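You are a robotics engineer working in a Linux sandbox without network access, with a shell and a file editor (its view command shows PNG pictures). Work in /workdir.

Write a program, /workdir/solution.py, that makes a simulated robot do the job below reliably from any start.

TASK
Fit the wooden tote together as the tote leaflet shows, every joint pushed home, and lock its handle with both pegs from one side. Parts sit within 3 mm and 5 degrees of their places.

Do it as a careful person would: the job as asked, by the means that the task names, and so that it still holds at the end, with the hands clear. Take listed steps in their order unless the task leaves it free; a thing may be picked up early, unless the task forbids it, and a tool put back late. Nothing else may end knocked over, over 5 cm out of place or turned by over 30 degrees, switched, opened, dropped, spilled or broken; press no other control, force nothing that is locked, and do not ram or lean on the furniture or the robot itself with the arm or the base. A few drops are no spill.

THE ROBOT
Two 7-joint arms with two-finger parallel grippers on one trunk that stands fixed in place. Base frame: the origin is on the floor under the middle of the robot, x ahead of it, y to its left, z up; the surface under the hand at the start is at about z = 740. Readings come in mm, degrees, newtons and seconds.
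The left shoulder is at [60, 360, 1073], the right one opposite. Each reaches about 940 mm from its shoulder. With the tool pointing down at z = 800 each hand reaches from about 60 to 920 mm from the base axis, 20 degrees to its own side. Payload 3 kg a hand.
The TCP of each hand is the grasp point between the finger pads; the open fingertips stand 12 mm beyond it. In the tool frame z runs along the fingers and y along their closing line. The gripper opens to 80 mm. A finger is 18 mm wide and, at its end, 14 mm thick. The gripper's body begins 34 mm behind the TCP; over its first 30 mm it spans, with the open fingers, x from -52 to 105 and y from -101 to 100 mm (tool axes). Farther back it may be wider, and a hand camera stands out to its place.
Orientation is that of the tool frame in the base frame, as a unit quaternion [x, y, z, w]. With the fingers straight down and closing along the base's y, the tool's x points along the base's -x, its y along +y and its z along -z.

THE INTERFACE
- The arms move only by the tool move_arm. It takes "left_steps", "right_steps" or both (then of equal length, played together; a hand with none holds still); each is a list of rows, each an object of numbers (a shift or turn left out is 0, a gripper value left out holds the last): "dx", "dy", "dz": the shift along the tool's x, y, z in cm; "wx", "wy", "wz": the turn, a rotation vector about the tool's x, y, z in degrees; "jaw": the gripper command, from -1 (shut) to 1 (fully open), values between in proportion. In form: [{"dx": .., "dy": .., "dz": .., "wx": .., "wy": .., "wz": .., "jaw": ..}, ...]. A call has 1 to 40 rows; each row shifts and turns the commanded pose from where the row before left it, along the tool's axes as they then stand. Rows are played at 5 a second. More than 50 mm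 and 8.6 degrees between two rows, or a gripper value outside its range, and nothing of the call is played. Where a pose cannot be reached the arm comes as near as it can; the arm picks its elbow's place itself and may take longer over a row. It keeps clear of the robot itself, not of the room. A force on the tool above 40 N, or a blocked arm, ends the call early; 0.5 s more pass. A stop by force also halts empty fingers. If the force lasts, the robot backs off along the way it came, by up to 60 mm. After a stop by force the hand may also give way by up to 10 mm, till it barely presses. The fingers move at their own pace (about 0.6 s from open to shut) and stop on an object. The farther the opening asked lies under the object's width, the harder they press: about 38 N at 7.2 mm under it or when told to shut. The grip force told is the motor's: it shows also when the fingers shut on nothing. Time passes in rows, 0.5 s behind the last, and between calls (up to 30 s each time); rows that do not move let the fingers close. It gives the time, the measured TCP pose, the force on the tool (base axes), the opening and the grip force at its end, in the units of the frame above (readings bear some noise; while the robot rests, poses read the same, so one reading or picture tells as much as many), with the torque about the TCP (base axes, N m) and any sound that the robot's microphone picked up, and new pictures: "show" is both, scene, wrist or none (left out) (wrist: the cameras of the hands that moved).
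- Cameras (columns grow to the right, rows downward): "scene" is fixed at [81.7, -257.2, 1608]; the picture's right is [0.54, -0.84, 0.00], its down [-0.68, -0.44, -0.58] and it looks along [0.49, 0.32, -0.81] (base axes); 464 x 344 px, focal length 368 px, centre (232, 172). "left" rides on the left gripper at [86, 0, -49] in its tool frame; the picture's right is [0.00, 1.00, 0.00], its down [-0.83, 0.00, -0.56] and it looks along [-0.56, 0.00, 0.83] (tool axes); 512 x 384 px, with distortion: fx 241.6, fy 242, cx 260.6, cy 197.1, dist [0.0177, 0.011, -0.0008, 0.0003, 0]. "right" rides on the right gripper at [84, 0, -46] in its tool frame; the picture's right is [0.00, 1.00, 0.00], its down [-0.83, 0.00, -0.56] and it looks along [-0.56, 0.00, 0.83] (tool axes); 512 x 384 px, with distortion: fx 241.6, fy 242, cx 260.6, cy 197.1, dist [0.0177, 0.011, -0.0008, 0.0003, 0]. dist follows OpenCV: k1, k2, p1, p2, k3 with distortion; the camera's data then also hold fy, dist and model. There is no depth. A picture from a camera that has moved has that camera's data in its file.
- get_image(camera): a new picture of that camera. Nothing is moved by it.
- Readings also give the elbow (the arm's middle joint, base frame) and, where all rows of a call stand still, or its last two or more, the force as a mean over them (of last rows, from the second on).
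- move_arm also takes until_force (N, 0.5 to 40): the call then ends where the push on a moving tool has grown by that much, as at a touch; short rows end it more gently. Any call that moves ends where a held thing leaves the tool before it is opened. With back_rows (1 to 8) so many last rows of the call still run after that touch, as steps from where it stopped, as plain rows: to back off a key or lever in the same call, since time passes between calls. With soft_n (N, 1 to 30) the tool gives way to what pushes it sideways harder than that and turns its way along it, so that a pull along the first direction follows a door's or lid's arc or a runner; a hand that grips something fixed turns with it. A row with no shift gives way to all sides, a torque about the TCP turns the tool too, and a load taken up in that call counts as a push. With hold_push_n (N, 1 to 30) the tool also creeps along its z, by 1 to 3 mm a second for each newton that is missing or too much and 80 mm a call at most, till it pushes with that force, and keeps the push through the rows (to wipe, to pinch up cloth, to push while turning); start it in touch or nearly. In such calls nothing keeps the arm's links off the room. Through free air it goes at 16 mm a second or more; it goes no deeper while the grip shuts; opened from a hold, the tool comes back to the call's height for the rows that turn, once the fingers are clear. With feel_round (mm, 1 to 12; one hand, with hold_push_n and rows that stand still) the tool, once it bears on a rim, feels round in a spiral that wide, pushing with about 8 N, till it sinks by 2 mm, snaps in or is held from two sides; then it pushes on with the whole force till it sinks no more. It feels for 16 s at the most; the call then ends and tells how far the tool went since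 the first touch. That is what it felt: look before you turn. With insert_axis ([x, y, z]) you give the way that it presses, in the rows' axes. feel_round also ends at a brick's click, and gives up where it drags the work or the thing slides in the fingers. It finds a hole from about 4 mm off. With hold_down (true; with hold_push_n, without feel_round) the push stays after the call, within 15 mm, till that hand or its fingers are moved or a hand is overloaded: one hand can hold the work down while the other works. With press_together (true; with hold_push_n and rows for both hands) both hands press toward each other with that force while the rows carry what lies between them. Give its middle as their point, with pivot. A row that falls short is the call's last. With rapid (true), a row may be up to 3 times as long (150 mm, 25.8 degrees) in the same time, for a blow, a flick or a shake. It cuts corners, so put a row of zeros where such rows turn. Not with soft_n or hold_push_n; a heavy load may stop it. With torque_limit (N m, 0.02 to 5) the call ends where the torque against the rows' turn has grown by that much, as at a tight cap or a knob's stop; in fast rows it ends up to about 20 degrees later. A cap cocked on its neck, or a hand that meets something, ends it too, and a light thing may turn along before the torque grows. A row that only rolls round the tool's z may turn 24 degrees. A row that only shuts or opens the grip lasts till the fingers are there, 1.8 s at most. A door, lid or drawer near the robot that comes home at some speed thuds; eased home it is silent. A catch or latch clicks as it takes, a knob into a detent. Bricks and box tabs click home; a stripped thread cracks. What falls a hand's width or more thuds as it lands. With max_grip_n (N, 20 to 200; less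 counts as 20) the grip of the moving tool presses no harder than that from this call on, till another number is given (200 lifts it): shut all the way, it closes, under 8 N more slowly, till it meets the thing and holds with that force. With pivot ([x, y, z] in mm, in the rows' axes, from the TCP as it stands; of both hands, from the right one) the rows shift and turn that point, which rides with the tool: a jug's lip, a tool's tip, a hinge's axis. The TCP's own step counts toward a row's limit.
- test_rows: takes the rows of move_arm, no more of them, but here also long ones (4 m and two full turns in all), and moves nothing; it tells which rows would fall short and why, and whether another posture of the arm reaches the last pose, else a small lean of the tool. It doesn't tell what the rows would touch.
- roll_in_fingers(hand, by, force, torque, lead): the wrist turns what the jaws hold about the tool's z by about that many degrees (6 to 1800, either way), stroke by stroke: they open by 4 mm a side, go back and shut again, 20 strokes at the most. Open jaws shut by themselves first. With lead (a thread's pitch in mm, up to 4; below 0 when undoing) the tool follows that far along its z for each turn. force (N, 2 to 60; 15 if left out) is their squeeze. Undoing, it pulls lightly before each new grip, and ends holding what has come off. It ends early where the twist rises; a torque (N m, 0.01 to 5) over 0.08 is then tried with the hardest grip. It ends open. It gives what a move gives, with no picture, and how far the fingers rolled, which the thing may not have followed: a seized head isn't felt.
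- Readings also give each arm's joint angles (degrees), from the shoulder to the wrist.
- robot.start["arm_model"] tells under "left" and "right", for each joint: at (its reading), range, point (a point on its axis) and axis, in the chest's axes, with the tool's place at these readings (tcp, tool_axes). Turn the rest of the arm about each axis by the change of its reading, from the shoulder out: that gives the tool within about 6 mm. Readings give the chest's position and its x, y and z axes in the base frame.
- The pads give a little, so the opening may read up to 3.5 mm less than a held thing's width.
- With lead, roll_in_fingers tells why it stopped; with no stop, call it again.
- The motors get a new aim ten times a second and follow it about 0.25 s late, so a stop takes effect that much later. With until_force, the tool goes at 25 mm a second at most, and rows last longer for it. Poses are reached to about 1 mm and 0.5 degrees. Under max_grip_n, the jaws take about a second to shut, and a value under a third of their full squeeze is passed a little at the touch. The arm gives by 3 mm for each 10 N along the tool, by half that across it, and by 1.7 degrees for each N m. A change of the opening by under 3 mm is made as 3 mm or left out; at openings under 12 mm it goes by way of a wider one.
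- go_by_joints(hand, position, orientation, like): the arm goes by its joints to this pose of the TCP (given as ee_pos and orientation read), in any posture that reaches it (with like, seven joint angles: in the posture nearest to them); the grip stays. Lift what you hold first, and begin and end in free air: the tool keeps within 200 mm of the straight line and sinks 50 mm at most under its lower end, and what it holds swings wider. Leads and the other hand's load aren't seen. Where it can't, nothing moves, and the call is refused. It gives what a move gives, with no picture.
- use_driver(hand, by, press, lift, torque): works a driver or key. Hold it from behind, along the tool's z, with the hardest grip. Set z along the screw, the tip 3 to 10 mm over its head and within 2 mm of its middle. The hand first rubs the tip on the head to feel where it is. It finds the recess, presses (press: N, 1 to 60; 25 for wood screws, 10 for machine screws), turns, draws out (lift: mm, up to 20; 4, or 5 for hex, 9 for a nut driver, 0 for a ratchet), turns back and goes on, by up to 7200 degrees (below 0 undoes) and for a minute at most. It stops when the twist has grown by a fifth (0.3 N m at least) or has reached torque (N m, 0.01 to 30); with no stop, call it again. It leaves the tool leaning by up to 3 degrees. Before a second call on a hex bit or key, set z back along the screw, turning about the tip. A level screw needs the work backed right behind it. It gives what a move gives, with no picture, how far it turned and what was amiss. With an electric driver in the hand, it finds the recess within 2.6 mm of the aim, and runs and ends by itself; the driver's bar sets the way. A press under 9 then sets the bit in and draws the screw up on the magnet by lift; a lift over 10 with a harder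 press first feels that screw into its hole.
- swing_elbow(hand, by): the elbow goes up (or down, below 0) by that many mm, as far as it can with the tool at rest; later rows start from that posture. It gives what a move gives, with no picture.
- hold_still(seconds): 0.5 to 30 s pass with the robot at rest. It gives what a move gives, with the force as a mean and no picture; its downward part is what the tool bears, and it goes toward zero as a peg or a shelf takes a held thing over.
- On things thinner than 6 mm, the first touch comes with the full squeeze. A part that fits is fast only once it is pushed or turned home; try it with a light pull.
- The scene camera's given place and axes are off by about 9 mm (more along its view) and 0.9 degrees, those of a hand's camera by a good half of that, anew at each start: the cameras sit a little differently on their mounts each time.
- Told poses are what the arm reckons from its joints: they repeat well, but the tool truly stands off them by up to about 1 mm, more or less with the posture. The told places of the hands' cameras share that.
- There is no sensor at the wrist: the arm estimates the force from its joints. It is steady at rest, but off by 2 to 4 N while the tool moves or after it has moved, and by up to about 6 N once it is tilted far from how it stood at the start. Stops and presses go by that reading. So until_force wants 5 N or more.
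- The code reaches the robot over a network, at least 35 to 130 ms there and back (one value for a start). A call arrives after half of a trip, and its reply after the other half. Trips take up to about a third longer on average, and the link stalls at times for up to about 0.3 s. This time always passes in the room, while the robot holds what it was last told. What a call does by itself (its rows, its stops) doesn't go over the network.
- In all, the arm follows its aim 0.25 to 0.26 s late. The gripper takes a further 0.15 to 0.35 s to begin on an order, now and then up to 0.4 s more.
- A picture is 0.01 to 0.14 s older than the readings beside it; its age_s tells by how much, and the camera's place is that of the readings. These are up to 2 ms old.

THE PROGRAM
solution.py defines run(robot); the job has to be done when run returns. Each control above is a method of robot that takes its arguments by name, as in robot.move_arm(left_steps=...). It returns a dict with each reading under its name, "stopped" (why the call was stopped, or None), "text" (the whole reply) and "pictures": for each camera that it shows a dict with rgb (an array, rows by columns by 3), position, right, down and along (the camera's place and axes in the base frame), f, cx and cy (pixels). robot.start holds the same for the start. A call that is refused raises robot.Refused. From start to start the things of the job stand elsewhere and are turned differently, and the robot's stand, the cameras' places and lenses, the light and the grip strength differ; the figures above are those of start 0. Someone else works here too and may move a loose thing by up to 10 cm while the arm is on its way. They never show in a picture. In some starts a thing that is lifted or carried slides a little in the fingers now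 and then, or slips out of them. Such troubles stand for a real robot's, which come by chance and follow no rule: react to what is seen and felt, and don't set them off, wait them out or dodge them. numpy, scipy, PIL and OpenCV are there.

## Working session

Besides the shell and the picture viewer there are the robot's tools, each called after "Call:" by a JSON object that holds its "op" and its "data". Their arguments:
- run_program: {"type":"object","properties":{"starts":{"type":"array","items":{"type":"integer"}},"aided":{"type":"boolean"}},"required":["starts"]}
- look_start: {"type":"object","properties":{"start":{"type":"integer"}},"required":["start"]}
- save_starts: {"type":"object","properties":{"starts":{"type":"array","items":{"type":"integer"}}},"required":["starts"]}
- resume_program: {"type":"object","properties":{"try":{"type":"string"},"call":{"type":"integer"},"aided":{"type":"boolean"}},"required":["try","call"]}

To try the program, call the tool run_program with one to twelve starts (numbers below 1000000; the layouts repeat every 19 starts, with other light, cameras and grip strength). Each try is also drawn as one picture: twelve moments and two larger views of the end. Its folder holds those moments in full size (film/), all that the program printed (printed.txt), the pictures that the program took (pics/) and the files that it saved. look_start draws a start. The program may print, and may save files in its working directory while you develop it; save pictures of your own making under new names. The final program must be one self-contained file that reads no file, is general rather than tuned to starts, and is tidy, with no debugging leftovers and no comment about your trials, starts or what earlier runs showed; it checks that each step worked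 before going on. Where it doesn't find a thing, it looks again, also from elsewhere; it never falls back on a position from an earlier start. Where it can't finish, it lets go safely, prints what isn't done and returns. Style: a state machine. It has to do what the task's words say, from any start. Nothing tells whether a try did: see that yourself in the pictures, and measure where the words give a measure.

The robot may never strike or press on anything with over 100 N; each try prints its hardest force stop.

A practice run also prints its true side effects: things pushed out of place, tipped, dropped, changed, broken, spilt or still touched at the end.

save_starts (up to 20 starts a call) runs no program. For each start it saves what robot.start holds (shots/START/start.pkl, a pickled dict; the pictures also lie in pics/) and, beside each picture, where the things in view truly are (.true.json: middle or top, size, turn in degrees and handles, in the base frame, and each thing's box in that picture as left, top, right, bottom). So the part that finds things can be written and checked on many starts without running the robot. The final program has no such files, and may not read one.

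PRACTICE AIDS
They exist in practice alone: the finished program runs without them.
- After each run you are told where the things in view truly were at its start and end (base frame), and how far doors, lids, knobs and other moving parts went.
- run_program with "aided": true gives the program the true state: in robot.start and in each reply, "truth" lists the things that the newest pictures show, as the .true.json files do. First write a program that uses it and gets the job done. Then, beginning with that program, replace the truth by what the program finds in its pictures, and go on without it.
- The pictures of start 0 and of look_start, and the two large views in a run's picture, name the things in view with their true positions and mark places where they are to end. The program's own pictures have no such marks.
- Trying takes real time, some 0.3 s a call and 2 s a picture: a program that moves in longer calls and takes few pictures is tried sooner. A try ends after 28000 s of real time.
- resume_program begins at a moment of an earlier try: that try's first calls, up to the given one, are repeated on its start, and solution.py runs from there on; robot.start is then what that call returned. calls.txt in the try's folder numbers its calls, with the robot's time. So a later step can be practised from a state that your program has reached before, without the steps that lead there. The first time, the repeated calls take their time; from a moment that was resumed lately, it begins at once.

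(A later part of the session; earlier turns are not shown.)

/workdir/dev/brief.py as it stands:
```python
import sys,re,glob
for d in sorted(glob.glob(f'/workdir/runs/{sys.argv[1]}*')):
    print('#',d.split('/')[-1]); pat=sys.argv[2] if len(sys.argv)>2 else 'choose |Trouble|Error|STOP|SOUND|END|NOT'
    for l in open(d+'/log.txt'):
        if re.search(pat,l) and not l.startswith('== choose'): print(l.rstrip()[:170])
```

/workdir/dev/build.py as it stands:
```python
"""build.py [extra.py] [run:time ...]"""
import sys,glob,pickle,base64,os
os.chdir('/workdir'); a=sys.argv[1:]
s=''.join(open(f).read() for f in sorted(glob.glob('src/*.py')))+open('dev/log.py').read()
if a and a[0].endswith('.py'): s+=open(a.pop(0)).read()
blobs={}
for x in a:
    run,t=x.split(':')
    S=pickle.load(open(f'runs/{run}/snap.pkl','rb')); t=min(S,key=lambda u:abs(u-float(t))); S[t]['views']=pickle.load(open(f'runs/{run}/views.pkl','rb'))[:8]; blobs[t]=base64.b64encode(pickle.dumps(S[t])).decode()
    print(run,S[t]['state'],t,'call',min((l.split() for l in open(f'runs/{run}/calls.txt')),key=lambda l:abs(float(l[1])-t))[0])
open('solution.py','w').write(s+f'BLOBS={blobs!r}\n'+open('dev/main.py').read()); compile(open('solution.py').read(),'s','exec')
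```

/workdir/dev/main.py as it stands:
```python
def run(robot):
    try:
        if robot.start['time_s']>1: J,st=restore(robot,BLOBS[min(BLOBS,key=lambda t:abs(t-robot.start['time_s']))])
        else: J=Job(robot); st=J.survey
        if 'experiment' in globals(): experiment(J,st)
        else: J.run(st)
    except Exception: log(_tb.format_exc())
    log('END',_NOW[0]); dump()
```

```bash
cd /workdir && cat src/50_job*
```

```text
# ---------------------------------------------------------------- moving about

COMFORT = 10.0      # the cost up to which a move is easy enough
PARKED = {"left": shift(260, 400, 1340) @ DOWN, "right": shift(360, -420, 1150) @ DOWN}


class Mover:
    """Takes the hands from place to place over the table."""

    def __init__(self, robot):
        self.arms = [Arm(robot, hand) for hand in HANDS]
        self.room = Room([thing for group in kit() for thing in group])

    def other(self, arm):
        return self.arms[1 - self.arms.index(arm)]

    def outline(self, arm, tool):
        """Points on the hand and its load with the tool at that pose."""
        points = hand_shape(round(arm.gap)).points
        if arm.load:
            points = np.vstack([points, apply(arm.load.pose, arm.load.shape.points)])
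        return apply(tool, points)

    def raised(self, arm, tool, joints, least):
        """A pose above the given one from which the arm can swing over everything, drawn in by least or more, and its joints."""
        rise = max(0, TALLEST + 45 - self.outline(arm, tool)[:, 2].min())
        inward = unit((arm.chain.points[0] - tool[:3, 3]) * (1, 1, 0))
        for pull in range(least, 260, 15):
            pose = shift(*(pull * inward + rise * Z)) @ tool
            found = arm.chain.solve(pose, joints, joints[2])
            if found is not None and found[3] > 45:
                return pose, found
        raise Trouble("there is no room to lift the hand")

    def swing_room(self, arm, first, last):
        """Least distance of the hand and its load from the wall, the leaflets and the other arm on a way by the joints."""
        other = self.other(arm).chain.skeleton(self.other(arm).joints)
        return min(min(self.room.free(self.outline(arm, arm.chain.forward(joints)[0])), gap_between(arm.chain.skeleton(joints), other))
                   for joints in np.linspace(first, last, 16))

    def swing_over(self, arm, target, joints):
        """Lift the hand and swing it to above the target."""
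        here, posture = arm.aim, arm.joints
        if joints is None:
            raise Trouble("that place is out of reach")
        for pull in (0, 60, 120, 180):
            (start, first), (over, last) = self.raised(arm, here, posture, pull), self.raised(arm, target, joints, pull)
            if self.swing_room(arm, first, last) < 12:
                continue
            if apart(start, arm.aim)[0] > 10 and not arm.path(by_the_top(arm.aim, start), 30):
                raise Trouble("the hand was stopped as it rose")
            if arm.swing(over, last):
                return
        raise Trouble("the arm found no way over")

    def come_down(self, arm, target):
        if not arm.path(by_the_top(arm.aim, target), 30):
            raise Trouble("the hand was stopped as it came down")

    def travel(self, arm, target, joints):
        self.swing_over(arm, target, joints)
        self.come_down(arm, target)

    def go(self, arm, target):
        self.travel(arm, target, self.room.posture(arm, [target])[1])

    def park(self, arm):
        if not parked(arm):
            self.go(arm, PARKED[arm.hand])

    def glance(self, arm, tool):
        """A list of the picture from that pose; it is empty if the arm can't get there."""
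        try:
            self.go(arm, tool)
        except Trouble:
            return []
        return [arm.look()]

    def scan(self, sights):
        """Pictures of the table from these sights."""
        views = []
        for arm in self.arms:
            self.park(self.other(arm))
            for target, *way in sights[arm.hand]:
                views += self.glance(arm, gaze(arm, (*target, TABLE), *way))
        return views

    def peek(self, target):
        """Close pictures of a place from up to three sides."""
        sights, views = [], []
        for arm, bearing, slope in itertools.product(self.arms, range(0, 360, 30), (52, 72)):
            tool = gaze(arm, target, 270, bearing, slope)
            if not arm.load and tool[0, 3] > 330 and self.room.hand_room(tool, 80) >= AMPLE:
                sights.append((self.room.posture(arm, [tool])[0], arm, tool))
        sights = [sight for sight in sights if sight[0] < COMFORT]
        while sights and len(views) < 3:
            _, arm, tool = min(sights, key=lambda sight: sight[0] + 2 * (bool(views) and sight[1] is not views[-1].arm))
            self.park(self.other(arm))
            views += self.glance(arm, tool)
            sights = [sight for sight in sights if (sight[2] @ sight[1].mount)[:3, 2] @ (tool @ arm.mount)[:3, 2] < 0.8]
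        return views


def parked(arm):
    return apart(arm.aim, PARKED[arm.hand])[0] < 20


def by_the_top(start, end):
    """A way between two poses that goes sideways at the height of the higher one."""
    low, high = sorted((start, end), key=lambda pose: pose[2, 3])
    corner = shift(z=high[2, 3] - low[2, 3]) @ low
    return [corner, end] if apart(corner, high)[0] > 40 and apart(corner, low)[0] > 5 else [end]


# ---------------------------------------------------------------- the job

SIGHTS = [      # what each camera looks at, in a first and a second round: target, distance, bearing, slope
    {"left": [((690, 200), 430, 0, 66), ((660, 500), 430, 45, 60), ((660, 60), 400, -65, 60)],
     "right": [((720, -80), 430, 0, 66), ((640, 160), 400, 70, 60), ((640, -160), 400, -35, 64)]},
    {"left": [((520, 400), 380, 10, 75), ((480, 180), 380, -40, 72), ((720, 330), 360, -15, 55)],
     "right": [((520, -180), 380, -10, 75), ((500, 60), 380, 45, 72), ((740, -40), 360, 30, 55)]},
]
PATIENCE = 10       # how many troubles the job may meet before it is given up
STIFFNESS = 2.1     # of the arm, N/mm
HOLD, PUSH, CATCH = 28, 7, 4.8      # N: to hold the tote down, to push a peg home, and what tells that it has caught

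# how far a thing may be from where it is expected, in mm and degrees
ON_TABLE = np.array([15, 15, 0.5, 0.1, 0.1, 8])
ON_STAND = np.array([5, 5, 2, 2, 3, 4])
ADRIFT = np.array([8, 8, 8, 8, 6, 6])
NUDGED = np.array([5, 5, 1, 0.3, 0.3, 3])
IN_HAND = np.array([4, 0.5, 4, 0.1, 4, 0.3])
LID_IN_HAND = np.array([4, 0.5, 4, 0.5, 4, 3])
COCKED = np.array([4, 1.5, 4, 3, 4, 3])
IN_JOINT = np.array([2, 2, 5, 1, 2, 1])
IN_HOLE = np.array([5, 0.5, 0.5, 0, 1, 1])

# offsets along and across a joint that are tried in turn where a part lands on an edge
ACROSS = [(0, 0), (0, 0.6), (0, -0.6), (0.4, 0), (0, 1.2), (0, -1.2), (1.2, 0), (-1.2, 0), (1.2, 0.6), (-1.2, -0.6),
          (1.2, -0.6), (-1.2, 0.6), (0, 1.8), (0, -1.8)]
ALONG = [(0, 0), (0.8, 0), (-0.8, 0), (0, 0.4), (0, -0.4), (1.6, 0), (-1.6, 0), (0.8, 0.4), (-0.8, -0.4),
         *[(side * far, 0) for far in (2.4, 3.2, 4.0, 4.8) for side in (1, -1)]]
AROUND = [(0, 0), *[radius * np.array([np.sin(angle), np.cos(angle)]) for radius, count in ((0.9, 5), (1.8, 9))
                    for angle in np.arange(count) * 4 * np.pi / count]]
PROBES = np.array([(0, 0), (-1, 0), (1, 0), (0, 1), (0, -1), (-2, 0), (2, 0), (-1, 1), (1, -1), (-1, -1), (1, 1), (-3, 0), (3, 0)]) * (1.6, 1.2)
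LAP = [(56, 6, ACROSS), (28, -6, ALONG)]    # first into the slots, a little to one end; then along them till the notches meet
STAGES = {      # where edges meet on the way in: distance from home, shift along the joint before it, offsets to try
    "end": [(17, 0, ACROSS)], "side": LAP, "divider": LAP, "lid": [(6, 0, AROUND)], "handle": [],
}
FORKING = [     # the handle's way into its forks; see tipped()
    [(-3.5, -3.5, -3.5, -4, -4, 0), (-3.5, -3.5, -3.5, -4, -8, 22), (-3.5, -3.5, -3.5, 4.5, -5, 22)],
    [(-3.5, 0, -3.5, 4.5, -5, 22)], [(2.5, 0, -3.5, 4.5, -5, 22)], [(2.5, 0.3, -3.5, 4.5, 4.5, 22)], [(2.5, 1, 1, 4.5, 4.5, 22)],
    [(2, 3, 3, 4.5, 4.5, 10), (1.5, 4, 4, 5, 5, 4), (1.5, 4.2, 4.2, 7, 7, 0)], [(0, 0, 0, 7, 7, 0)], [(0, 0, 0, 12, 12, 0)]]


def tipped(lead, side, along, across1, across2, depth1, depth2, roll):
    """The handle's pose off its seat, rolled so that its lower edge on that side hangs lowest.

    The edge stands across toward that side, and depth deep, in the leading fork (1) and in the other (2).
    """
    edge = shift(0, 9 * side, -15)
    middle = shift(lead * along, side * (across1 + across2) / 2, TRAVEL["handle"] - (depth1 + depth2) / 2)
    skew = twist(np.array([0, 0, 0, 0, depth1 - depth2, side * (across1 - across2)]) * lead / 200)
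    return middle @ edge @ skew @ turn(X, -side * roll) @ inv(edge)


class Job(Mover):
    """The state machine.  Each state is a method that returns the next state."""

    def __init__(self, robot):
        super().__init__(robot)
        self.start_views = [arm.view(robot.start) for arm in self.arms]
        self.tote = self.room.things[:1]        # the floor and what is fitted on it
        self.arm, self.part = self.arms[0], None
        self.surveyed = self.seat = self.short = self.origin = self.way = self.meeting = self.goal = self.idle = None
        self.presses = self.drags = self.troubles = 0

    def run(self, state):
        while state and self.troubles < PATIENCE + 4:
            snapshot(self, state)
            try:
                state = state()
            except (Trouble, self.arm.robot.Refused) as trouble:
                log("Trouble:", trouble)
                print(f"Trouble: {trouble}.")
                self.troubles += 1
                state = self.recover
        if self.loose():
            print("Not fitted: " + ", ".join(part.kind for part in self.loose()) + ".")

    def home(self):
        """Where the part in work is to go."""
        return self.tote[0].pose @ self.seat

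    def loose(self):
        return [thing for kind in ORDER for thing in self.room.things if thing.kind == kind and thing not in self.tote]

    def touching(self, thing):
        """The other things that this one rests on or bears."""
        return [other for other in self.room.things if other is not thing and other.holder is None
                and clearance(thing.shape, thing.pose, [other]) < 2]

    # ------------------------------------------------------------ finding the things

    def find(self, things, plan, arms=()):
        """Fit things that stand together where they were, or else where the views show them clearly better."""
        body, others = Body(things, ON_TABLE, footing(things[0].pose)), [thing for thing in self.room.things if thing not in things]
        fit(plan.views, [body], others, COARSE)
        polish(plan.views, body, others)
        frame, match = body.frame, body.match
        if match < 0.78:
            about = [Thing(thing.kind, shift(z=TABLE) @ seat) for thing, seat in zip(things, body.seats)]
            spots = [(score - 0.3 * (clearance(things[0].shape, place @ about[0].pose, others) < -4), place) for score, place in plan.spot(about, 6)]
            spots.sort(key=lambda spot: -spot[0])
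            places = [place @ shift(z=TABLE) for score, place in spots[:3] if score > spots[0][0] - 0.25]
            if arms:
                body.first = places[0]
                body.put(places[0])
                fit(plan.views, [body], others, WIDE, arms)
            if body.match < 0.78:
                polish(plan.views, best_fit(plan.views, body, places, others, len(places), WIDE), others)
            if body.match < match + 0.1:
                body.put(frame)
                body.match = match
        log("  find", things[0].kind, told(body), check(things[0]))
        return body

    def survey(self):
        """Find the kit as it is laid out, and how the cameras sit on the hands."""
        views, groups, self.start_views = self.start_views, kit(), []
        for sights in SIGHTS:
            views = views + self.scan(sights)
            for arm in self.arms:
                balance(arm, views)
            plan, bodies, self.room.things = Plan(views), [], []
            for group in groups:
                bodies.append(self.find(group, plan, () if bodies else self.arms))
                self.room.things += group
            fit(views, bodies, (), COARSE, self.arms)
            for body in bodies:
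                polish(views, body, self.room.things)
            fit(views, bodies, (), FINE[2:], self.arms)
            log("survey", [round(b.match, 2) for b in bodies], [untwist(inv(a.told_mount) @ a.mount)[:3] for a in self.arms])
            if min(body.match for body in bodies) > 0.66:
                break
        else:
            raise Trouble("not all of the kit is found")
        self.room.measure(plan)
        self.tote, self.surveyed = self.room.things[:1], (views, self.room.copy())
        return self.arrange

    def refit(self, views, part, hands=()):
        """Fit a loose part where it was, or a little way along its slot.  It gives the match."""
        others = [*self.room.things, *hands]
        if (level := lying(part)) is not None:
            body = best_fit(views, Body([part], ON_TABLE), [level], others)
            polish(views, body, others)
        else:
            frames = [part.pose @ shift(x) @ turn(Y, pitch) for x in range(-24, 25, 2) for pitch in (-3, 0, 3)]
            body = best_fit(views, Body([part], ADRIFT if part.holder else ON_STAND), [part.pose] if part.kind == "peg" else frames, others)
        log("  see", part.kind, views[-1].id, told(body), check(part))
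        return body.match

    def search(self):
        """Look over the whole table and find every thing anew.  The tote and one of the parts that come next are needed."""
        views = []
        for sights in SIGHTS:
            views += (fresh := self.scan(sights))
            for view in fresh:
                if view.arm.load:
                    self.in_hand(view)
            plan, parts = Plan(views), sorted(self.loose(), key=lambda part: part is not self.part)
            tote = self.find(self.tote, plan)
            for stand in self.room.things:
                if stand.shape.paint == "blue":
                    self.find([stand, *[part for part in self.touching(stand) if part in parts]], plan)
            missing = [part for part in parts if not (part.holder or self.locate(part, views))]
            if tote.match > 0.55 and all(part.kind != self.loose()[0].kind for part in missing):
                return self.choose if len(self.tote) > 1 else self.arrange
        raise Trouble(f"the {missing[0].kind if missing else 'tote'} is not found")

    def locate(self, part, views):
        """Find a loose part about where it was, or else look closely wherever its paint has turned up.  True if it is found."""
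        pose, middle = part.pose, part.shape.bounds.mean(0)
        if part is not self.part and self.refit(views, part) > 0.7:
            return True
        steps = np.random.default_rng(0).normal(size=(24, 6)) * (8, 6, 3, 0.12, 0.12, 0.08)
        if self.refit(views, part) > 0.7 or self.try_poses(part, views, [pose @ twist(step) for step in steps]):
            if self.try_poses(part, self.peek(apply(part.pose, middle)) or views, [part.pose], 0.62):
                return True
< truncated lines 291-510 >
....tool)
        frame, (x, _, z, _, pivot, _) = body.frame, untwist(body.frame)
        body.first = flat = twist(np.array([x, 0, z, 0, pivot, 0]))
        fit([view], [body], others, COARSE)
        if body.match < 0.75:
            down = view.tool[2, :3] * (-1, 0, -1)
            slides = [shift(*down * slide + y * Y) @ flat @ turn(Y, pivot) for slide in range(0, 26, 2) for y in (-1, 0, 1) for pivot in np.arange(-30, 31, 1.5)]
            better_fit([view], body, slides, others, 4, FINE)
        if body.match < 0.7:
            tips = [start @ turn(X, a) @ turn(Z, b) for start in (frame, body.frame) for a, b in itertools.product(range(-8, 9, 2), repeat=2)]
            body.play = COCKED
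            better_fit([view], body, tips, others, 6)
        body.first = np.eye(4)
        log("  in hand", view.id, told(body), self.arm.gap)
        if body.match < (0.42 if lid else 0.62):
            part.pose = before
        elif part.kind == "peg":
            part.pose = part.pose @ turn(X, np.degrees(np.arctan(part.pose[1, 2] / part.pose[1, 1])))

    # ------------------------------------------------------------ lining a part up

    def level_tote(self):
        """The tote as a body to be fitted, set level on the table."""
        tote = Body(self.tote, NUDGED)
        tote.first = footing(self.tote[0].pose) @ shift(z=18)
        tote.put(tote.first)
        return tote

    def sight(self, views, tote):
        """Take one more picture, and find both the held part and the tote."""
        views.append(self.arm.look())
        self.in_hand(views[-1])
        self.find_tote(views, tote)

    def find_tote(self, views, tote):
        """Fit the tote where it was, or else as it may have been nudged."""
        before = tote.frame
        fit(views, [tote], self.room.things, COARSE)
        if tote.match < 0.75:
            nudges = [before @ shift(x, y) @ turn(Z, yaw) for x, y in itertools.product(range(-10, 11, 2), repeat=2) for yaw in range(-4, 5)]
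            best_fit(views[-1:], tote, [tote.frame, *nudges], self.room.things, 4)
        log("  tote", told(tote), check(self.tote[0]))
        if tote.match < 0.58:
            raise Trouble("the tote is not where it was")

    def find_fork(self, view):
        """An end board has some play, so a peg's hole is placed by the top of its own fork."""
        seat = footing(self.home()) @ shift(z=18 + self.seat[2, 3])
        fork = Body([Thing("fork top", seat)], np.array([2, 1.5, 0.1, 0.05, 0.05, 0.3]))
        frames = [seat @ shift(x, y) for x, y in itertools.product(np.arange(-4, 4.1, 0.25), repeat=2)]
        best_fit([view], fork, frames, [Thing("peg", self.part.place())], 6, FINE[2:])
        log("  fork", view.id, told(fork))
        Body(self.tote, NUDGED).put((fork.frame if fork.match > 0.6 else seat) @ inv(self.seat))

    def tool_for(self, distance, up=0):
        """The tool's pose with the held part that far short of its seat."""
        return shift(z=up) @ short_of(self.part.kind, self.home(), distance) @ inv(self.part.pose)

    def near_side(self):
        """1 if the arm's shoulder lies on the positive side across the joint, else -1."""
        return np.sign(apply(inv(self.home()), self.arm.chain.points[0])[1])

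    def overlook(self):
        """A pose above the seat from which the camera looks down on the nearer joint."""
        kind = self.part.kind
        tool = self.tool_for(TRAVEL[kind] + (-14 if kind == "peg" else 5), 50)
        aside = 65 * self.near_side() * self.home()[:3, 1] if kind == "handle" else 0
        return shift(*unit(tool[:3, 0] * (1, 1, 0)) * (40 if kind in ("side", "handle") else 0) + aside) @ tool

    def bring(self):
        """Carry the part over its joint."""
        self.park(self.other(self.arm))
        _, joints = self.room.posture(self.arm, [self.tool_for(0), self.tool_for(TRAVEL[self.part.kind], 40)])
        self.travel(self.arm, self.overlook(), joints)
        return self.align

    def align(self):
        """Bring the part square before its joint, by sight."""
        arm, peg = self.arm, self.part.kind == "peg"
        views, tote, hover = [], self.level_tote(), TRAVEL[self.part.kind] + (8 if peg else 12)
        self.sight(views, tote)
        cost, self.short, _ = put_costs(self.room, self.part, inv(self.part.pose), arm.grip.width, self.home())[0]
        if cost > NO_WAY:
            raise Trouble(f"the {self.part.kind} has turned too far in the fingers")
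        if peg:
            self.steady(inv(self.part.pose))
            self.find_fork(arm.look())
        if not (arm.path([self.tool_for(hover, 43), shift(z=2) @ self.tool_for(hover) @ turn(Z, 1.3)], 15) and arm.line(self.tool_for(hover))):
            raise Trouble(f"the {self.part.kind} met something before its joint")
        for _ in range(2):
            if peg:
                self.in_hand(arm.look())
            else:
                self.sight(views, tote)
            miss = untwist(inv(arm.pose) @ self.tool_for(hover))
            log("  askew", miss * [1, 1, 1, 57, 57, 57])
            if np.degrees(np.linalg.norm(miss[3:])) < 0.3:
                break
            arm.settle(arm.aim @ twist(miss))
        for distance in (6, 3):
            arm.line(shift(*self.axes() @ ((0, 0, TRAVEL[self.part.kind] + distance) - self.tip())) @ arm.aim, 8)
        self.goal, self.idle = shift(*self.axes()[:, 2] * -self.tip()[2]) @ arm.aim @ self.part.pose, arm.rest()
        log("    from", self.tip())
        return self.pin if peg else self.insert

    def steady(self, tool):
        """Hold the tote down with the other hand, or the peg would shove it away."""
        arm, helper = self.arm, self.other(self.arm)
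        _, touch, joints = plan_hold(self.room, helper, self.tote[0].pose, self.home(), stroke(arm, arm.joints, tool, self.home()))
        if touch is None:
            raise Trouble("the other hand can't hold the tote")
        log("  hold", round(_, 1), show(touch))
        helper.jaws(0)
        self.travel(helper, shift(z=40) @ touch, joints)
        self.bear(helper, touch, HOLD)

    def let_up(self):
        """Take the other hand off the tote."""
        helper = self.other(self.arm)
        if not parked(helper):
            helper.line(shift(z=40) @ helper.aim, 8)
            self.park(helper)

    # ------------------------------------------------------------ putting a part in

    def axes(self):
        return self.home()[:3, :3] @ joint_axes(self.part.kind)

    def tip(self):
        """How far the leading edge of the held part stands from home, in the joint's axes."""
        lead = LEADS[self.part.kind]
        return (apply(self.arm.pose @ self.part.pose, lead) - apply(self.home(), lead)) @ self.axes()

    def advance(self, *stops, **options):
        """Aim the leading edge at these places in turn.  True if it got to the last one freely."""
        arm = self.arm
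        arm.path([shift(*self.axes() @ stop) @ self.goal @ inv(self.part.pose) for stop in stops], 5, rest=2, **options)
        lag = self.tip()[2] - stops[-1][2] + self.resistance() / STIFFNESS
        log("    ", np.array(stops[-1]), self.tip(), ((arm.force - self.idle) @ self.axes()).round(1), round(lag, 1))
        self.check_grip()
        return not arm.stopped and lag < 2.3

    def resistance(self):
        return (self.arm.force - self.idle) @ self.axes()[:, 2]

    def shifted(self):
        """Look how far the part has moved in the fingers; it is aimed by its new place from then on."""
        part, held = self.part, self.part.pose
        self.in_hand(self.arm.look())
        moved = np.abs(apply(inv(held) @ part.pose, part.shape.bounds) - part.shape.bounds).max()
        if moved < 0.7:
            part.pose = held
        return moved

    def insert(self):
        """Lower the part into its joint.  Where it lands on an edge, lift it a little and try beside that."""
        arm, kind, aside = self.arm, self.part.kind, np.zeros(2)
        if kind == "handle":
            seat = self.home()
            lead, side = np.sign(arm.pose[:3, 0] @ seat[:3, 0]), self.near_side()
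            for way in FORKING:
                arm.path([seat @ tipped(lead, side, *stop) @ inv(seat) @ self.goal @ inv(self.part.pose) for stop in way], 4, rest=2)
                log("    roll", way[-1], self.tip(), ((arm.force - self.idle) @ self.axes()).round(1))
            if self.shifted() > 3.5:
                raise Trouble("the handle caught on a fork")
        for catch, along, taps in STAGES[kind]:
            stops = [(*aside, catch + 4)] if catch < TRAVEL[kind] else []
            for aside in aside + (along, 0) + np.array(taps):
                if self.advance(*stops, (*aside, catch + 2), (*aside, catch - 3.7)):
                    if catch < 10 or self.advance((*aside, max(catch - 9, self.short))):
                        break
                stops = [(*aside, catch + 3)]
                self.advance(*stops)
                self.shifted()
            else:
                raise Trouble(f"the {kind} did not go in")
        if not self.advance((*aside, max(self.short, 2)), until_force=10) and self.tip()[2] > self.short + 6:
            raise Trouble(f"the {kind} stuck in its joint")
        if not self.short:
            self.advance((*aside, -8))
            self.advance((*aside, 0))
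        return self.release

    def pin(self):
        """Push the peg through fork and handle.  If it catches early, draw it back and try beside that."""
        mouth = TRAVEL["peg"]
        for aside in PROBES:
            if (short := self.push_peg(aside)) < mouth - 28:
                self.advance((*aside, short - 1))
                return self.release
            self.advance((*aside, mouth + 5))
            self.shifted()
        raise Trouble("the peg did not go in")

    def push_peg(self, aside):
        """Push the peg on in small steps till it sticks, and sway it where it meets the handle.  It gives how far it is from home."""
        mouth, sway, sways = TRAVEL["peg"], 0, [2.5, -2.5, 4.5, -4.5]
        distance = mouth + 3
        self.advance((*aside, distance + 2), (*aside, distance))
        while distance > -16:
            if self.resistance() < (CATCH if distance > 0 else PUSH):
                distance -= 2 if self.resistance() > 2 or not 4 < distance < mouth - 6 else 3.5
                sway *= distance > mouth - 30
            elif sways and mouth - 28 <= self.tip()[2] < mouth - 12:
                sway = sways.pop(0)
            else:
                return self.tip()[2]
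            self.advance((aside[0], aside[1] + sway, distance))
        raise Trouble("the peg missed the fork")

    def release(self):
        arm = self.arm
        self.let_go()
        if self.part.kind == "peg":
            arm.line(shift(*8 * self.axes()[:, 2]) @ arm.aim, 8)
            self.let_up()
        arm.line(shift(z=70) @ arm.aim, 15)
        return self.check

    def check(self):
        """Look whether the part is home."""
        part, kind, view = self.part, self.part.kind, self.arm.look()
        self.find_tote([view], self.level_tote())
        if kind == "peg":
            self.find_fork(view)
        part.pose = self.home()
        body = Body([part], IN_HOLE if kind == "peg" else IN_JOINT)
        fit([view], [body], self.room.things, COARSE)
        if body.match < 0.75 or kind == "peg":
            frames = [short_of(kind, self.home(), distance) @ turn(Y, pivot)
                      for distance in range(TRAVEL[kind] + 2) for pivot in ([0] if kind == "peg" else range(-12, 13, 2))]
            best_fit([view], body, frames, self.room.things, 4)
        short = shortfall(kind, part.pose, self.home())
        log("  seated", view.id, told(body), check(part), "short", round(short, 1), true_peg(self))
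        if body.match < 0.55:
            part.pose = self.home()
            raise Trouble(f"the {kind} is not seen in its joint")
        if short < (0.7 if kind == "peg" else 2.5) + 0.4 * self.presses:
            part.pose = self.home()
            self.tote.append(part)
            self.room.failed.clear()
            return self.choose
        if self.presses >= 5:
            raise Trouble(f"the {kind} does not go home")
        return self.press

    def press(self):
        """Push the part home with the shut fingers."""
        part, kind, seat = self.part, self.part.kind, self.home()
        self.presses += 1
        cost, *press = plan_press(self.room, {self.arm: 0, self.other(self.arm): 4}, part, [seat, part.pose], pushes(kind))
        if not press:
            raise Trouble(f"there is no way to press the {kind} home")
        self.arm, tool, joints = press
        arm, start = self.arm, short_of(kind, seat, shortfall(kind, part.pose, seat) + 7) @ tool
        log("  press", arm.hand)
        self.park(self.other(arm))
        arm.jaws(0)
        self.travel(arm, shift(z=70) @ start, joints)
        if not (arm.line(shift(z=25) @ start) and arm.line(start, 8, until_force=10)):
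            raise Trouble(f"the fingers met something at the {kind}")
        if kind == "peg":
            self.steady(tool)
        arm.line(short_of(kind, seat, -10) @ tool, 2 if kind == "peg" else 4, until_force=PUSH if kind == "peg" else 18)
        log("    pressed", apply(inv(seat) @ arm.pose @ inv(tool), np.zeros(3)), arm.force)
        arm.line(short_of(kind, arm.aim @ inv(tool), 8) @ tool, 8)
        self.let_up()
        arm.line(shift(z=70) @ short_of(kind, seat, 10) @ tool, 15)
        return self.check

    # ------------------------------------------------------------ troubles and the end

    def recover(self):
        """Get the hands free of the work."""
        for arm in self.arms:
            arm.rest()
            if arm.load and arm.gap < arm.grip.width - 4:
                log("LOST", arm.load.kind, show(arm.pose), "from", show(self.origin))
                arm.load.pose, arm.load.holder, arm.load = self.origin, None, None
            if not (arm.load or parked(arm)) and arm.grip and 3 < arm.gap < arm.grip.opening - 3:
                arm.jaws(arm.grip.opening)
        arm, part = self.arm, self.arm.load
        self.room.failed[arm.grip] += bool(part)
        if part and self.meeting is None and in_joint(part.kind, part.place(), self.home(), 15):
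            arm.line(shift(*self.axes()[:, 2] * (TRAVEL[part.kind] + 20 - shortfall(part.kind, part.place(), self.home()))) @ arm.aim, 6)
        for arm in (self.other(self.arm), self.arm):
            if not parked(arm):
                arm.line(shift(*70 * way_out(arm.aim)) @ arm.aim, 10)
                self.park(arm)
        return self.carry_on()

    def carry_on(self):
        """After a trouble: look at everything anew, or else give up."""
        if self.troubles < PATIENCE:
            return self.search if self.surveyed else self.survey
        return self.set_down if any(arm.load for arm in self.arms) else self.finish

    def finish(self):
        for arm in self.arms:
            self.park(arm)
```

```bash
cd /workdir && sed -n 288,512p src/50_job.py
```

```text
        if self.refit(views, part) > 0.7 or self.try_poses(part, views, [pose @ twist(step) for step in steps]):
            if self.try_poses(part, self.peek(apply(part.pose, middle)) or views, [part.pose], 0.62):
                return True
        space = self.room.box()
        for place in Cloud(views, part, self.room, space, 5).lumps(Cloud(self.surveyed[0], part, self.surveyed[1], space, 5)):
            near = self.peek(place)
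            box = (place + (1.5 * part.shape.radius + 10) * np.array([[-1], [1]])).clip(*space)
            log("  lump", place)
            if self.try_poses(part, near if len(near) > 1 else near + views, Cloud(views + near, part, self.room, box, part.shape.radius / 28).poses()):
                return True
        part.pose = pose
        return False

    def try_poses(self, part, views, poses, enough=0.7):
        """Fit the part freely from each of these poses.  True if it fits well from one of them."""
        body = best_fit(views, Body([part], ADRIFT), poses, self.room.things, len(poses))
        part.pose = righted(part.kind, part.pose)
        log("  hunt", part.kind, len(poses), views[0].id, told(body), show(part.pose), check(part))
        return body.match > enough

    # ------------------------------------------------------------ choosing what to do next

    def arrange(self):
        """Rehearse the job.  If some move is too cramped or too far, drag the floor to a better place first."""
        def worry(costs):
            return sum(max(cost - COMFORT, 0) for cost in costs.values())

        costs = rehearse(self.room, self.arms, np.zeros(3), ORDER)
        hard = [kind for kind in ORDER if costs[kind] > COMFORT]
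        log("rehearsal", {k: round(float(c), 1) for k, c in costs.items()})
        self.part, self.way, best = self.tote[0], None, (worry(costs) - 2, 0)
        for way in drag_ways(self.room, self.arms, self.part) if hard and self.drags < 3 else ():
            if best[0] == 0 and np.linalg.norm(way) > np.linalg.norm(self.way) + 1:
                break
            if worry(rehearse(self.room, self.arms, way, hard)) <= best[0]:
                costs = rehearse(self.room, self.arms, way, ORDER)
                if (rating := (worry(costs), sum(costs.values()) + np.linalg.norm(way) / 10)) < best:
                    self.way, best = way, rating
        return self.choose if self.way is None else self.drag

    def choose(self):
        """Take the next part in the leaflet's order, and plan its move."""
        if not self.loose():
            return self.finish
        kind, floor, self.presses = self.loose()[0].kind, self.tote[0].pose, 0
        for part, seat in itertools.product(self.loose(), open_seats(self.tote, kind)):
            if part.kind == kind and part.holder is None and in_joint(kind, part.pose, floor @ seat):
                self.part, self.seat = part, seat
                return self.press
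        steps = plan_step(self.room, self.arms, self.tote, kind)
        for self.part, seat, (cost, *move) in sorted(steps, key=lambda step: (step[0].holder is None, step[0] is not self.part)):
            if self.part.holder and self.room.failed[self.part.holder.grip] >= 2:
                return self.set_down
            if move:
                self.arm, self.arm.grip, seat, self.short = move
                self.seat, self.meeting = inv(floor) @ seat, None
                log("choose", kind, self.arm.hand, round(cost, 1), self.arm.grip.name, self.short)
                return self.bring if self.part.holder else self.fetch
            if state := self.make_way(seat):
                return state
        raise Trouble(f"there is no way to bring the {kind}")

    def make_way(self, seat):
        """The state that helps when no one grip both takes the part and puts it in: drag it, pass it on or put it down."""
        part = self.part
        for self.way in drag_ways(self.room, self.arms, part) if part.kind in ("lid", "handle") and lying(part) is not None else ():
            moved = self.room.copy()
            double = moved.things[self.room.things.index(part)]
            double.pose = shift(*self.way) @ part.pose
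            if plan_move(moved, dict.fromkeys(self.arms, 0), double, seat)[0] < COMFORT - 3:
                return self.drag
        cost, *relay = plan_relay(self.room, self.arms, part, [self.tote[0].pose @ free for free in open_seats(self.tote, part.kind)])
        if relay:
            self.arm, self.arm.grip, self.other(self.arm).grip, self.meeting = relay
            log("choose relay", part.kind, self.arm.hand, round(cost, 1), self.arm.grip.name, self.other(self.arm).grip.name, show(self.meeting))
            return self.pass_on if part.holder else self.fetch
        if part.holder:
            return self.set_down
        ways = drag_ways(self.room, self.arms, part) if self.drags < 10 else ()
        self.way = max(ways, key=lambda way: elbow_room(self.room, self.arms, part, way) - np.linalg.norm(way) / 40, default=None)
        return None if self.way is None else self.drag

    def drag(self):
        """Bear on a thing with the shut fingers and slide it along the table."""
        thing, way = self.part, self.way
        self.drags += 1
        _, self.arm, tool, joints = plan_drag(self.room, self.arms, thing, way)
        arm = self.arm
        log("drag", thing.kind, arm.hand, way)
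        self.park(self.other(arm))
        arm.jaws(0)
        self.travel(arm, shift(z=70) @ thing.pose @ tool, joints)
        if self.refit([arm.look()], thing) < 0.6:
            raise Trouble(f"the {thing.kind} is not where it was")
        force, upright = 14 if thing.kind == "floor" else 5, lying(thing) is not None
        self.bear(arm, thing.pose @ tool, force)
        arm.line(shift(*way) @ arm.aim, 4, rest=2, until_force=force + 12)
        log("  dragged", arm.force)
        arm.line(shift(z=75) @ arm.aim, 15)
        frames = [shift(*share * way) @ thing.pose @ turn(Z, yaw) for share in np.arange(0, 1.11, 0.05) for yaw in range(-6, 7, 2)]
        thing.pose = shift(*way) @ thing.pose
        if not upright:
            return self.search
        body = best_fit([arm.look()], Body([thing], ON_TABLE), frames, self.room.things)
        log("  lies", told(body), check(thing))
        if body.match < 0.7:
            raise Trouble(f"the {thing.kind} did not follow the fingers")
        return self.arrange if thing.kind == "floor" else self.choose

    def bear(self, arm, touch, force):
        """Lower the fingers to where they should touch, and on till they press with that force."""
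        if not (arm.line(shift(z=30) @ touch) and arm.line(shift(z=5) @ touch, 8, until_force=10)):
            raise Trouble("the fingers met something on their way down")
        idle = arm.rest()[2]
        for depth in np.arange(force / 6, force / STIFFNESS + 8, 1.5):
            arm.line(shift(z=-depth) @ touch, 4, rest=2)
            if arm.force[2] - idle > force:
                log("  bears", round(depth, 1), arm.force, idle)
                return
        raise Trouble("the fingers found nothing to bear on")

    # ------------------------------------------------------------ taking a part

    def grasp(self, arm, far, hands=()):
        """Look at the part on the way down to it, and shut the fingers on it.  False if there turns out to be no room for that."""
        part, grip = self.part, arm.grip
        arm.jaws(grip.opening)
        way, before = grip.way(part.place(), 0, far), part.pose
        self.swing_over(arm, way[1], self.room.posture(arm, way)[1])
        views = [arm.look()]
        for distance in (far, 35):
            self.come_down(arm, *grip.way(part.place(), distance))
            views.append(arm.look())
            if self.refit(views, part, hands) < 0.6 or agreement(views[-1], part, [*self.room.things, *hands]) < 0.5:
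                part.pose = before
                raise Trouble(f"the {part.kind} is not where it was")
        onset, back = grip.way(part.place(), 0, far)
        if min(self.room.hand_room(onset, grip.opening, [part]), clearance(hand_shape(grip.opening), onset, hands)) < 1:
            arm.line(back)
            self.room.failed[grip] += 1
            return False
        if arm.line(onset, 10, until_force=12):
            arm.jaws(0)
            log("  gap", arm.gap, arm.force)
        if abs(arm.gap - grip.width) > 3:
            self.room.failed[grip] += 1
            raise Trouble(f"the fingers did not get round the {part.kind}")
        return True

    def fetch(self):
        """Grip the part and lift it."""
        arm, part, grip = self.arm, self.part, self.arm.grip
        self.park(self.other(arm))
        if not self.grasp(arm, 90):
            return self.choose
        self.origin, stands = part.pose, [thing for thing in self.touching(part) if thing.kind in ("long stand", "short stand")]
        part.pose, part.holder, arm.load = inv(grip.tool), arm, part
        if stands and 1.5 < slant(self.origin) < 25 and abs(self.origin[2, 1]) < 0.1:
            arm.line(levelled(part.shape, self.origin) @ grip.tool, 2)
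        low = arm.aim
        if arm.line(shift(z=40) @ low, 10) and arm.line(shift(z=90) @ low):
            view = arm.look()
            self.in_hand(view)
            if all(self.stays(stand, view) for stand in stands):
                return self.bring if self.meeting is None else self.choose
        self.check_grip()
        arm.line(low, 10, until_force=8)
        self.let_go()
        self.room.failed[grip] += 1
        raise Trouble(f"the {part.kind} did not come free")

    def stays(self, stand, view):
        """Whether a stand has stayed on the table, as far as the view tells."""
        body = Body([copy.copy(stand)], NUDGED)
        fit([view], [body], [thing for thing in self.room.things if thing is not stand], COARSE)
        log("  stand", told(body))
        return body.match > 0.45 or body.count < 80

    def let_go(self):
        arm, part = self.arm, self.part
        arm.jaws(arm.grip.width + 8)
        part.pose, part.holder, arm.load = part.place(), None, None

    def pass_on(self):
        """Hold the part out in the air and take it over with the other hand."""
        giver, taker, part = self.arm, self.other(self.arm), self.part
        self.park(taker)
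        self.go(giver, self.meeting @ inv(part.pose))
        self.check_grip()
        if self.grasp(taker, 130, [Thing("hand", giver.pose, hand_shape(round(giver.gap)))]):
            giver.jaws(giver.grip.opening)
            part.pose, part.holder, taker.load, giver.load, self.arm = inv(taker.grip.tool), taker, part, None, taker
            giver.line(giver.aim @ shift(z=-120), 15)
            self.park(giver)
            self.in_hand(taker.look())
        return self.choose

    def set_down(self):
        """Put the held part down on a free place on the table."""
        arm = self.arm = next(arm for arm in self.arms if arm.load)
        self.part = arm.load
        self.troubles += 1
        self.park(self.other(arm))
        _, tool, joints = plan_rest(self.room, arm)
        if tool is not None:
            self.travel(arm, shift(z=30) @ tool, joints)
        arm.line(shift(z=TABLE - 4 - self.outline(arm, arm.aim)[:, 2].min()) @ arm.aim, 4, until_force=6)
        self.let_go()
        arm.line(shift(*90 * way_out(arm.aim)) @ arm.aim, 10)
        return self.carry_on()

    def check_grip(self):
        if self.arm.gap < self.arm.grip.width - 4:
            raise Trouble(f"the {self.part.kind} slipped out of the fingers")

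    def in_hand(self, view):
        """Find how the part lies between the pads: it can slide and pivot on them, and is seldom cocked out of their plane.

        If it is not seen well, it is taken to lie as before.
        """
        self.check_grip()
        part, others, lid = self.part, self.room.things, self.part.kind == "lid"
        before, body = part.pose, Body([part], LID_IN_HAND if lid else IN_HAND, part.pose @ self.arm.grip.tool)
        frame, (x, _, z, _, pivot, _) = body.frame, untwist(body.frame)
        body.first = flat = twist(np.array([x, 0, z, 0, pivot, 0]))
```

```bash
cd /workdir && python dev/build.py 051_start108:739.3 051_start117:567.9 051_start117:494.6 051_start117:253.9
```

```text
051_start108 recover 739.3 call 459
051_start117 recover 567.9 call 369
051_start117 set_down 494.6 call 330
051_start117 fetch 253.9 call 162
```

Call:
{"op": "resume_program", "data": {"try": "runs/051_start108", "call": 459, "aided": true}}

```text
start 108: the program ran to its end; ended at 1394 s after 393 calls; force stops 0; side effects: none; picture: runs/053_start108/film.png
truly, at the start (base frame, mm): tote floor middle [529.0, 172.0, 749.0], turned -146.0 degrees; tote end middle [646.0, 535.0, 819.0], turned 18.0 degrees; tote side middle [652.0, -161.0, 788.0], turned -96.0 degrees; tote divider middle [678.0, 436.0, 788.0], turned 18.0 degrees; locking peg middle [566.0, -158.0, 760.0], turned 72.0 degrees; tote end middle [662.0, 486.0, 819.0], turned 18.0 degrees; tote side middle [704.0, -167.0, 788.0], turned -96.0 degrees; tote divider middle [693.0, 388.0, 788.0], turned 18.0 degrees; locking peg middle [551.0, -205.0, 760.0], turned 72.0 degrees; tote lid middle [761.0, 211.0, 756.0], turned -13.0 degrees; tote handle middle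 [792.0, -25.0, 755.0], turned -85.0 degrees; peg rest middle [562.0, -183.0, 750.0], turned -108.0 degrees; wing nut middle [559.0, -380.0, 752.0], turned 110.0 degrees; short board stand middle [678.0, -164.0, 758.0], turned -6.0 degrees; round spacer middle [632.0, -385.0, 750.0], turned 90.0 degrees; wing nut middle [559.0, -455.0, 752.0], turned 110.0 degrees
truly, at the end (base frame, mm): tote floor middle [530.0, 170.0, 749.0], turned -146.0 degrees; tote end middle [447.0, 114.0, 817.0], turned 124.0 degrees; tote side middle [502.0, 212.0, 786.0], turned 34.0 degrees; tote divider middle [561.0, 192.0, 786.0], turned -56.0 degrees; locking peg middle [610.0, 232.0, 877.0], turned 34.0 degrees; tote end middle [613.0, 226.0, 817.0], turned -56.0 degrees; tote side middle [558.0, 129.0, 786.0], turned 34.0 degrees; tote divider middle [498.0, 149.0, 786.0], turned -56.0 degrees; tote lid middle [530.0, 170.0, 824.0], turned 34.0 degrees; tote handle middle [531.0, 171.0, 878.0], turned -146.0 degrees; wing nut middle [559.0, -455.0, 752.0], turned 110.0 degrees; wing nut middle [559.0, -380.0, 752.0], turned 110.0 degrees
Trouble: the handle is not where it was.
```

```bash
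cd /workdir && python dev/brief.py 053 'drag |Trouble|Error|SOUND|END|NOT|LOST|relay|hunt|choose|seated' | head -50
```

```text
# 053_start108
  hunt handle 1 14 m 0.87/758 [ 0.6  1.5 -0.8  0.  -0.1  0. ] [820.84 -20.87 753.54] yaw 97.27 tilt [ 0.02 57.29] true-est [ 0.2 -0.1 -0.5]
== drag t=807.0 real=531
drag handle right [-60.   0.   0.]
  hunt handle 24 18 m 0.54/816 [ -2.8 -15.4  11.   15.1   2.8   0.9] [773.45 -27.13 736.97] yaw 95.26 tilt [ -4.08 -54.52] true-est [31.5  8.1 16. ]
  hunt handle 24 24 m 0.87/771 [  3.3 -25.4 -25.6   5.8 174.  -27.8] [804.9  -19.73 753.29] yaw -82.59 tilt [ -0.05 -57.29] true-est [ 0.1  0.7 -0.3]
== drag t=917.0 real=627
drag handle right [-45.    77.94   0.  ]
  hunt handle 1 34 m 0.85/756 [-0.1 -0.9 -0.6 -0.   0.2 -0.2] [759.22  57.57 753.32] yaw -81.42 tilt [ -0.02 -57.29] true-est [ 0.8  0.4 -0.3]
choose relay handle left 2.6 (array([-70.,  -2.,   0.]), 0, 0, 0, 0) ((35, 0, 7), 0, 20, 0, 0) [ 546.51   -8.92 1057.61] yaw -136.89 tilt [ 31.57 -43.01]
choose relay handle left 1.8 (array([-70.,  -2.,   0.]), 0, 0, 0, 0) ((35, 0, 7), 0, 20, 0, 0) [ 546.76   -8.46 1057.85] yaw -136.81 tilt [ 31.3  -43.17]
Trouble: the handle is not where it was
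choose relay handle left 1.1 (array([-70.,  -2.,   0.]), 0, 0, 0, 0) ((35, 0, 7), 180, 0, 0, 0) [ 549.92  -14.09 1046.81] yaw -117.85 tilt [ -1.83 -40.47]
choose handle right 0.0 ((35, 0, 7), 180, 0, 0, 0) 0
  seated 57 m 0.98/199 [-1.6  0.2  0.1  0.3 -0.4  0. ] true-est [-0.6  0.1 -0.4] short 1.1
choose peg right 5.6 ((-13.5, 0, 0), 180, 0, 0, 0) 0
  seated 66 m 1.00/37 [-0. -0. -0. -0.  0.  0.] true-est [ 0.1 -0.7 -1. ] short 0.2 TRUE short 0 end [-0.7  0.5 -0. ]
choose peg left 7.3 ((-15.166666666666666, 0, 0), 180, 15, 0, 0) 0
  seated 75 m 0.78/46 [-0.1 -0.  -0.   0.  -0.  -0. ] true-est [ 0.2 -1.1 -0.6] short -0.5 TRUE short 1 end [ 0.7 -1.  -0. ]
END 1393.8
```

View /workdir/runs/053_start108/film.png

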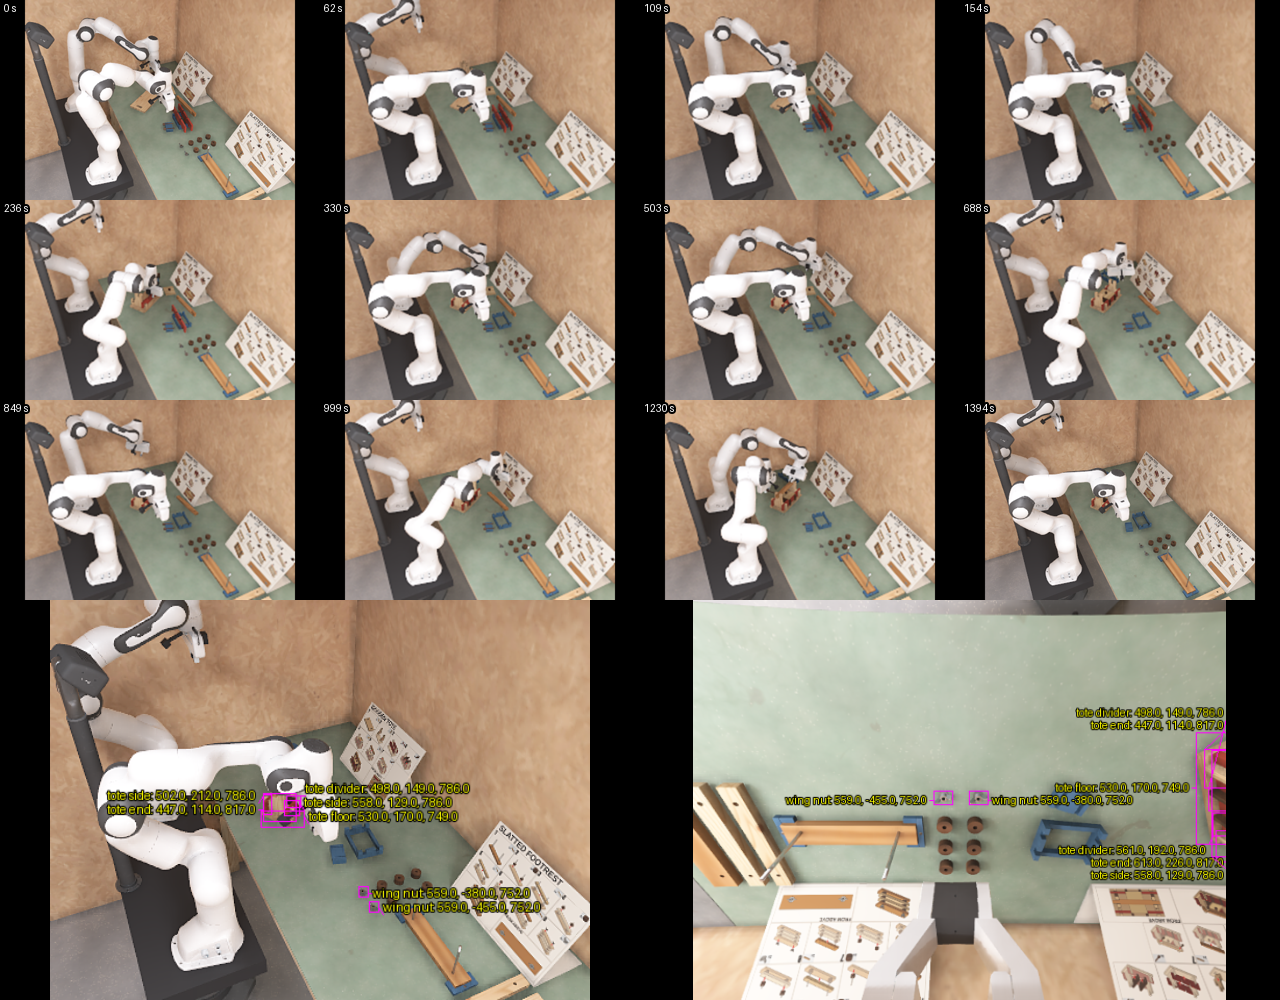

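Call:
{"op": "resume_program", "data": {"try": "runs/051_start117", "call": 369, "aided": true}}

```text
start 117: the program ran to its end; ended at 1287 s after 483 calls; force stops 0; side effects: none; picture: runs/054_start117/film.png
truly, at the start (base frame, mm): tote floor middle [594.0, 193.0, 749.0], turned -85.0 degrees; tote end middle [655.0, 546.0, 819.0], turned 11.0 degrees; tote side middle [658.0, -154.0, 788.0], turned -91.0 degrees; tote divider middle [674.0, 444.0, 788.0], turned 11.0 degrees; locking peg middle [579.0, -81.0, 760.0], turned 53.0 degrees; tote end middle [665.0, 495.0, 819.0], turned 11.0 degrees; tote side middle [710.0, -155.0, 788.0], turned -91.0 degrees; tote divider middle [683.0, 395.0, 788.0], turned 11.0 degrees; locking peg middle [550.0, -120.0, 760.0], turned 53.0 degrees; tote lid middle [743.0, 260.0, 756.0], turned -3.0 degrees; tote handle middle [793.0, -30.0, 755.0], turned -92.0 degrees; peg rest middle [567.0, -102.0, 750.0], turned -127.0 degrees; short board stand middle [684.0, -154.0, 758.0], turned -1.0 degrees; wing nut middle [559.0, -380.0, 752.0], turned 110.0 degrees; round spacer middle [632.0, -385.0, 750.0], turned 90.0 degrees; round spacer middle [702.0, -385.0, 750.0], turned 90.0 degrees
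truly, at the end (base frame, mm): tote floor middle [596.0, 194.0, 749.0], turned -85.0 degrees; tote end middle [604.0, 94.0, 817.0], turned -175.0 degrees; tote side middle [646.0, 198.0, 786.0], turned -85.0 degrees; tote divider middle [599.0, 157.0, 786.0], turned -175.0 degrees; locking peg middle [598.0, 94.0, 877.0], turned 95.0 degrees; tote end middle [588.0, 294.0, 817.0], turned -175.0 degrees; tote side middle [546.0, 190.0, 786.0], turned -85.0 degrees; tote divider middle [592.0, 232.0, 786.0], turned 5.0 degrees; locking peg middle [582.0, 294.0, 877.0], turned 95.0 degrees; tote lid middle [595.0, 195.0, 824.0], turned 95.0 degrees; tote handle middle [596.0, 194.0, 878.0], turned -85.0 degrees; wing nut middle [559.0, -455.0, 752.0], turned 110.0 degrees; wing nut middle [559.0, -380.0, 752.0], turned 110.0 degrees
Trouble: the side did not follow the fingers.
```

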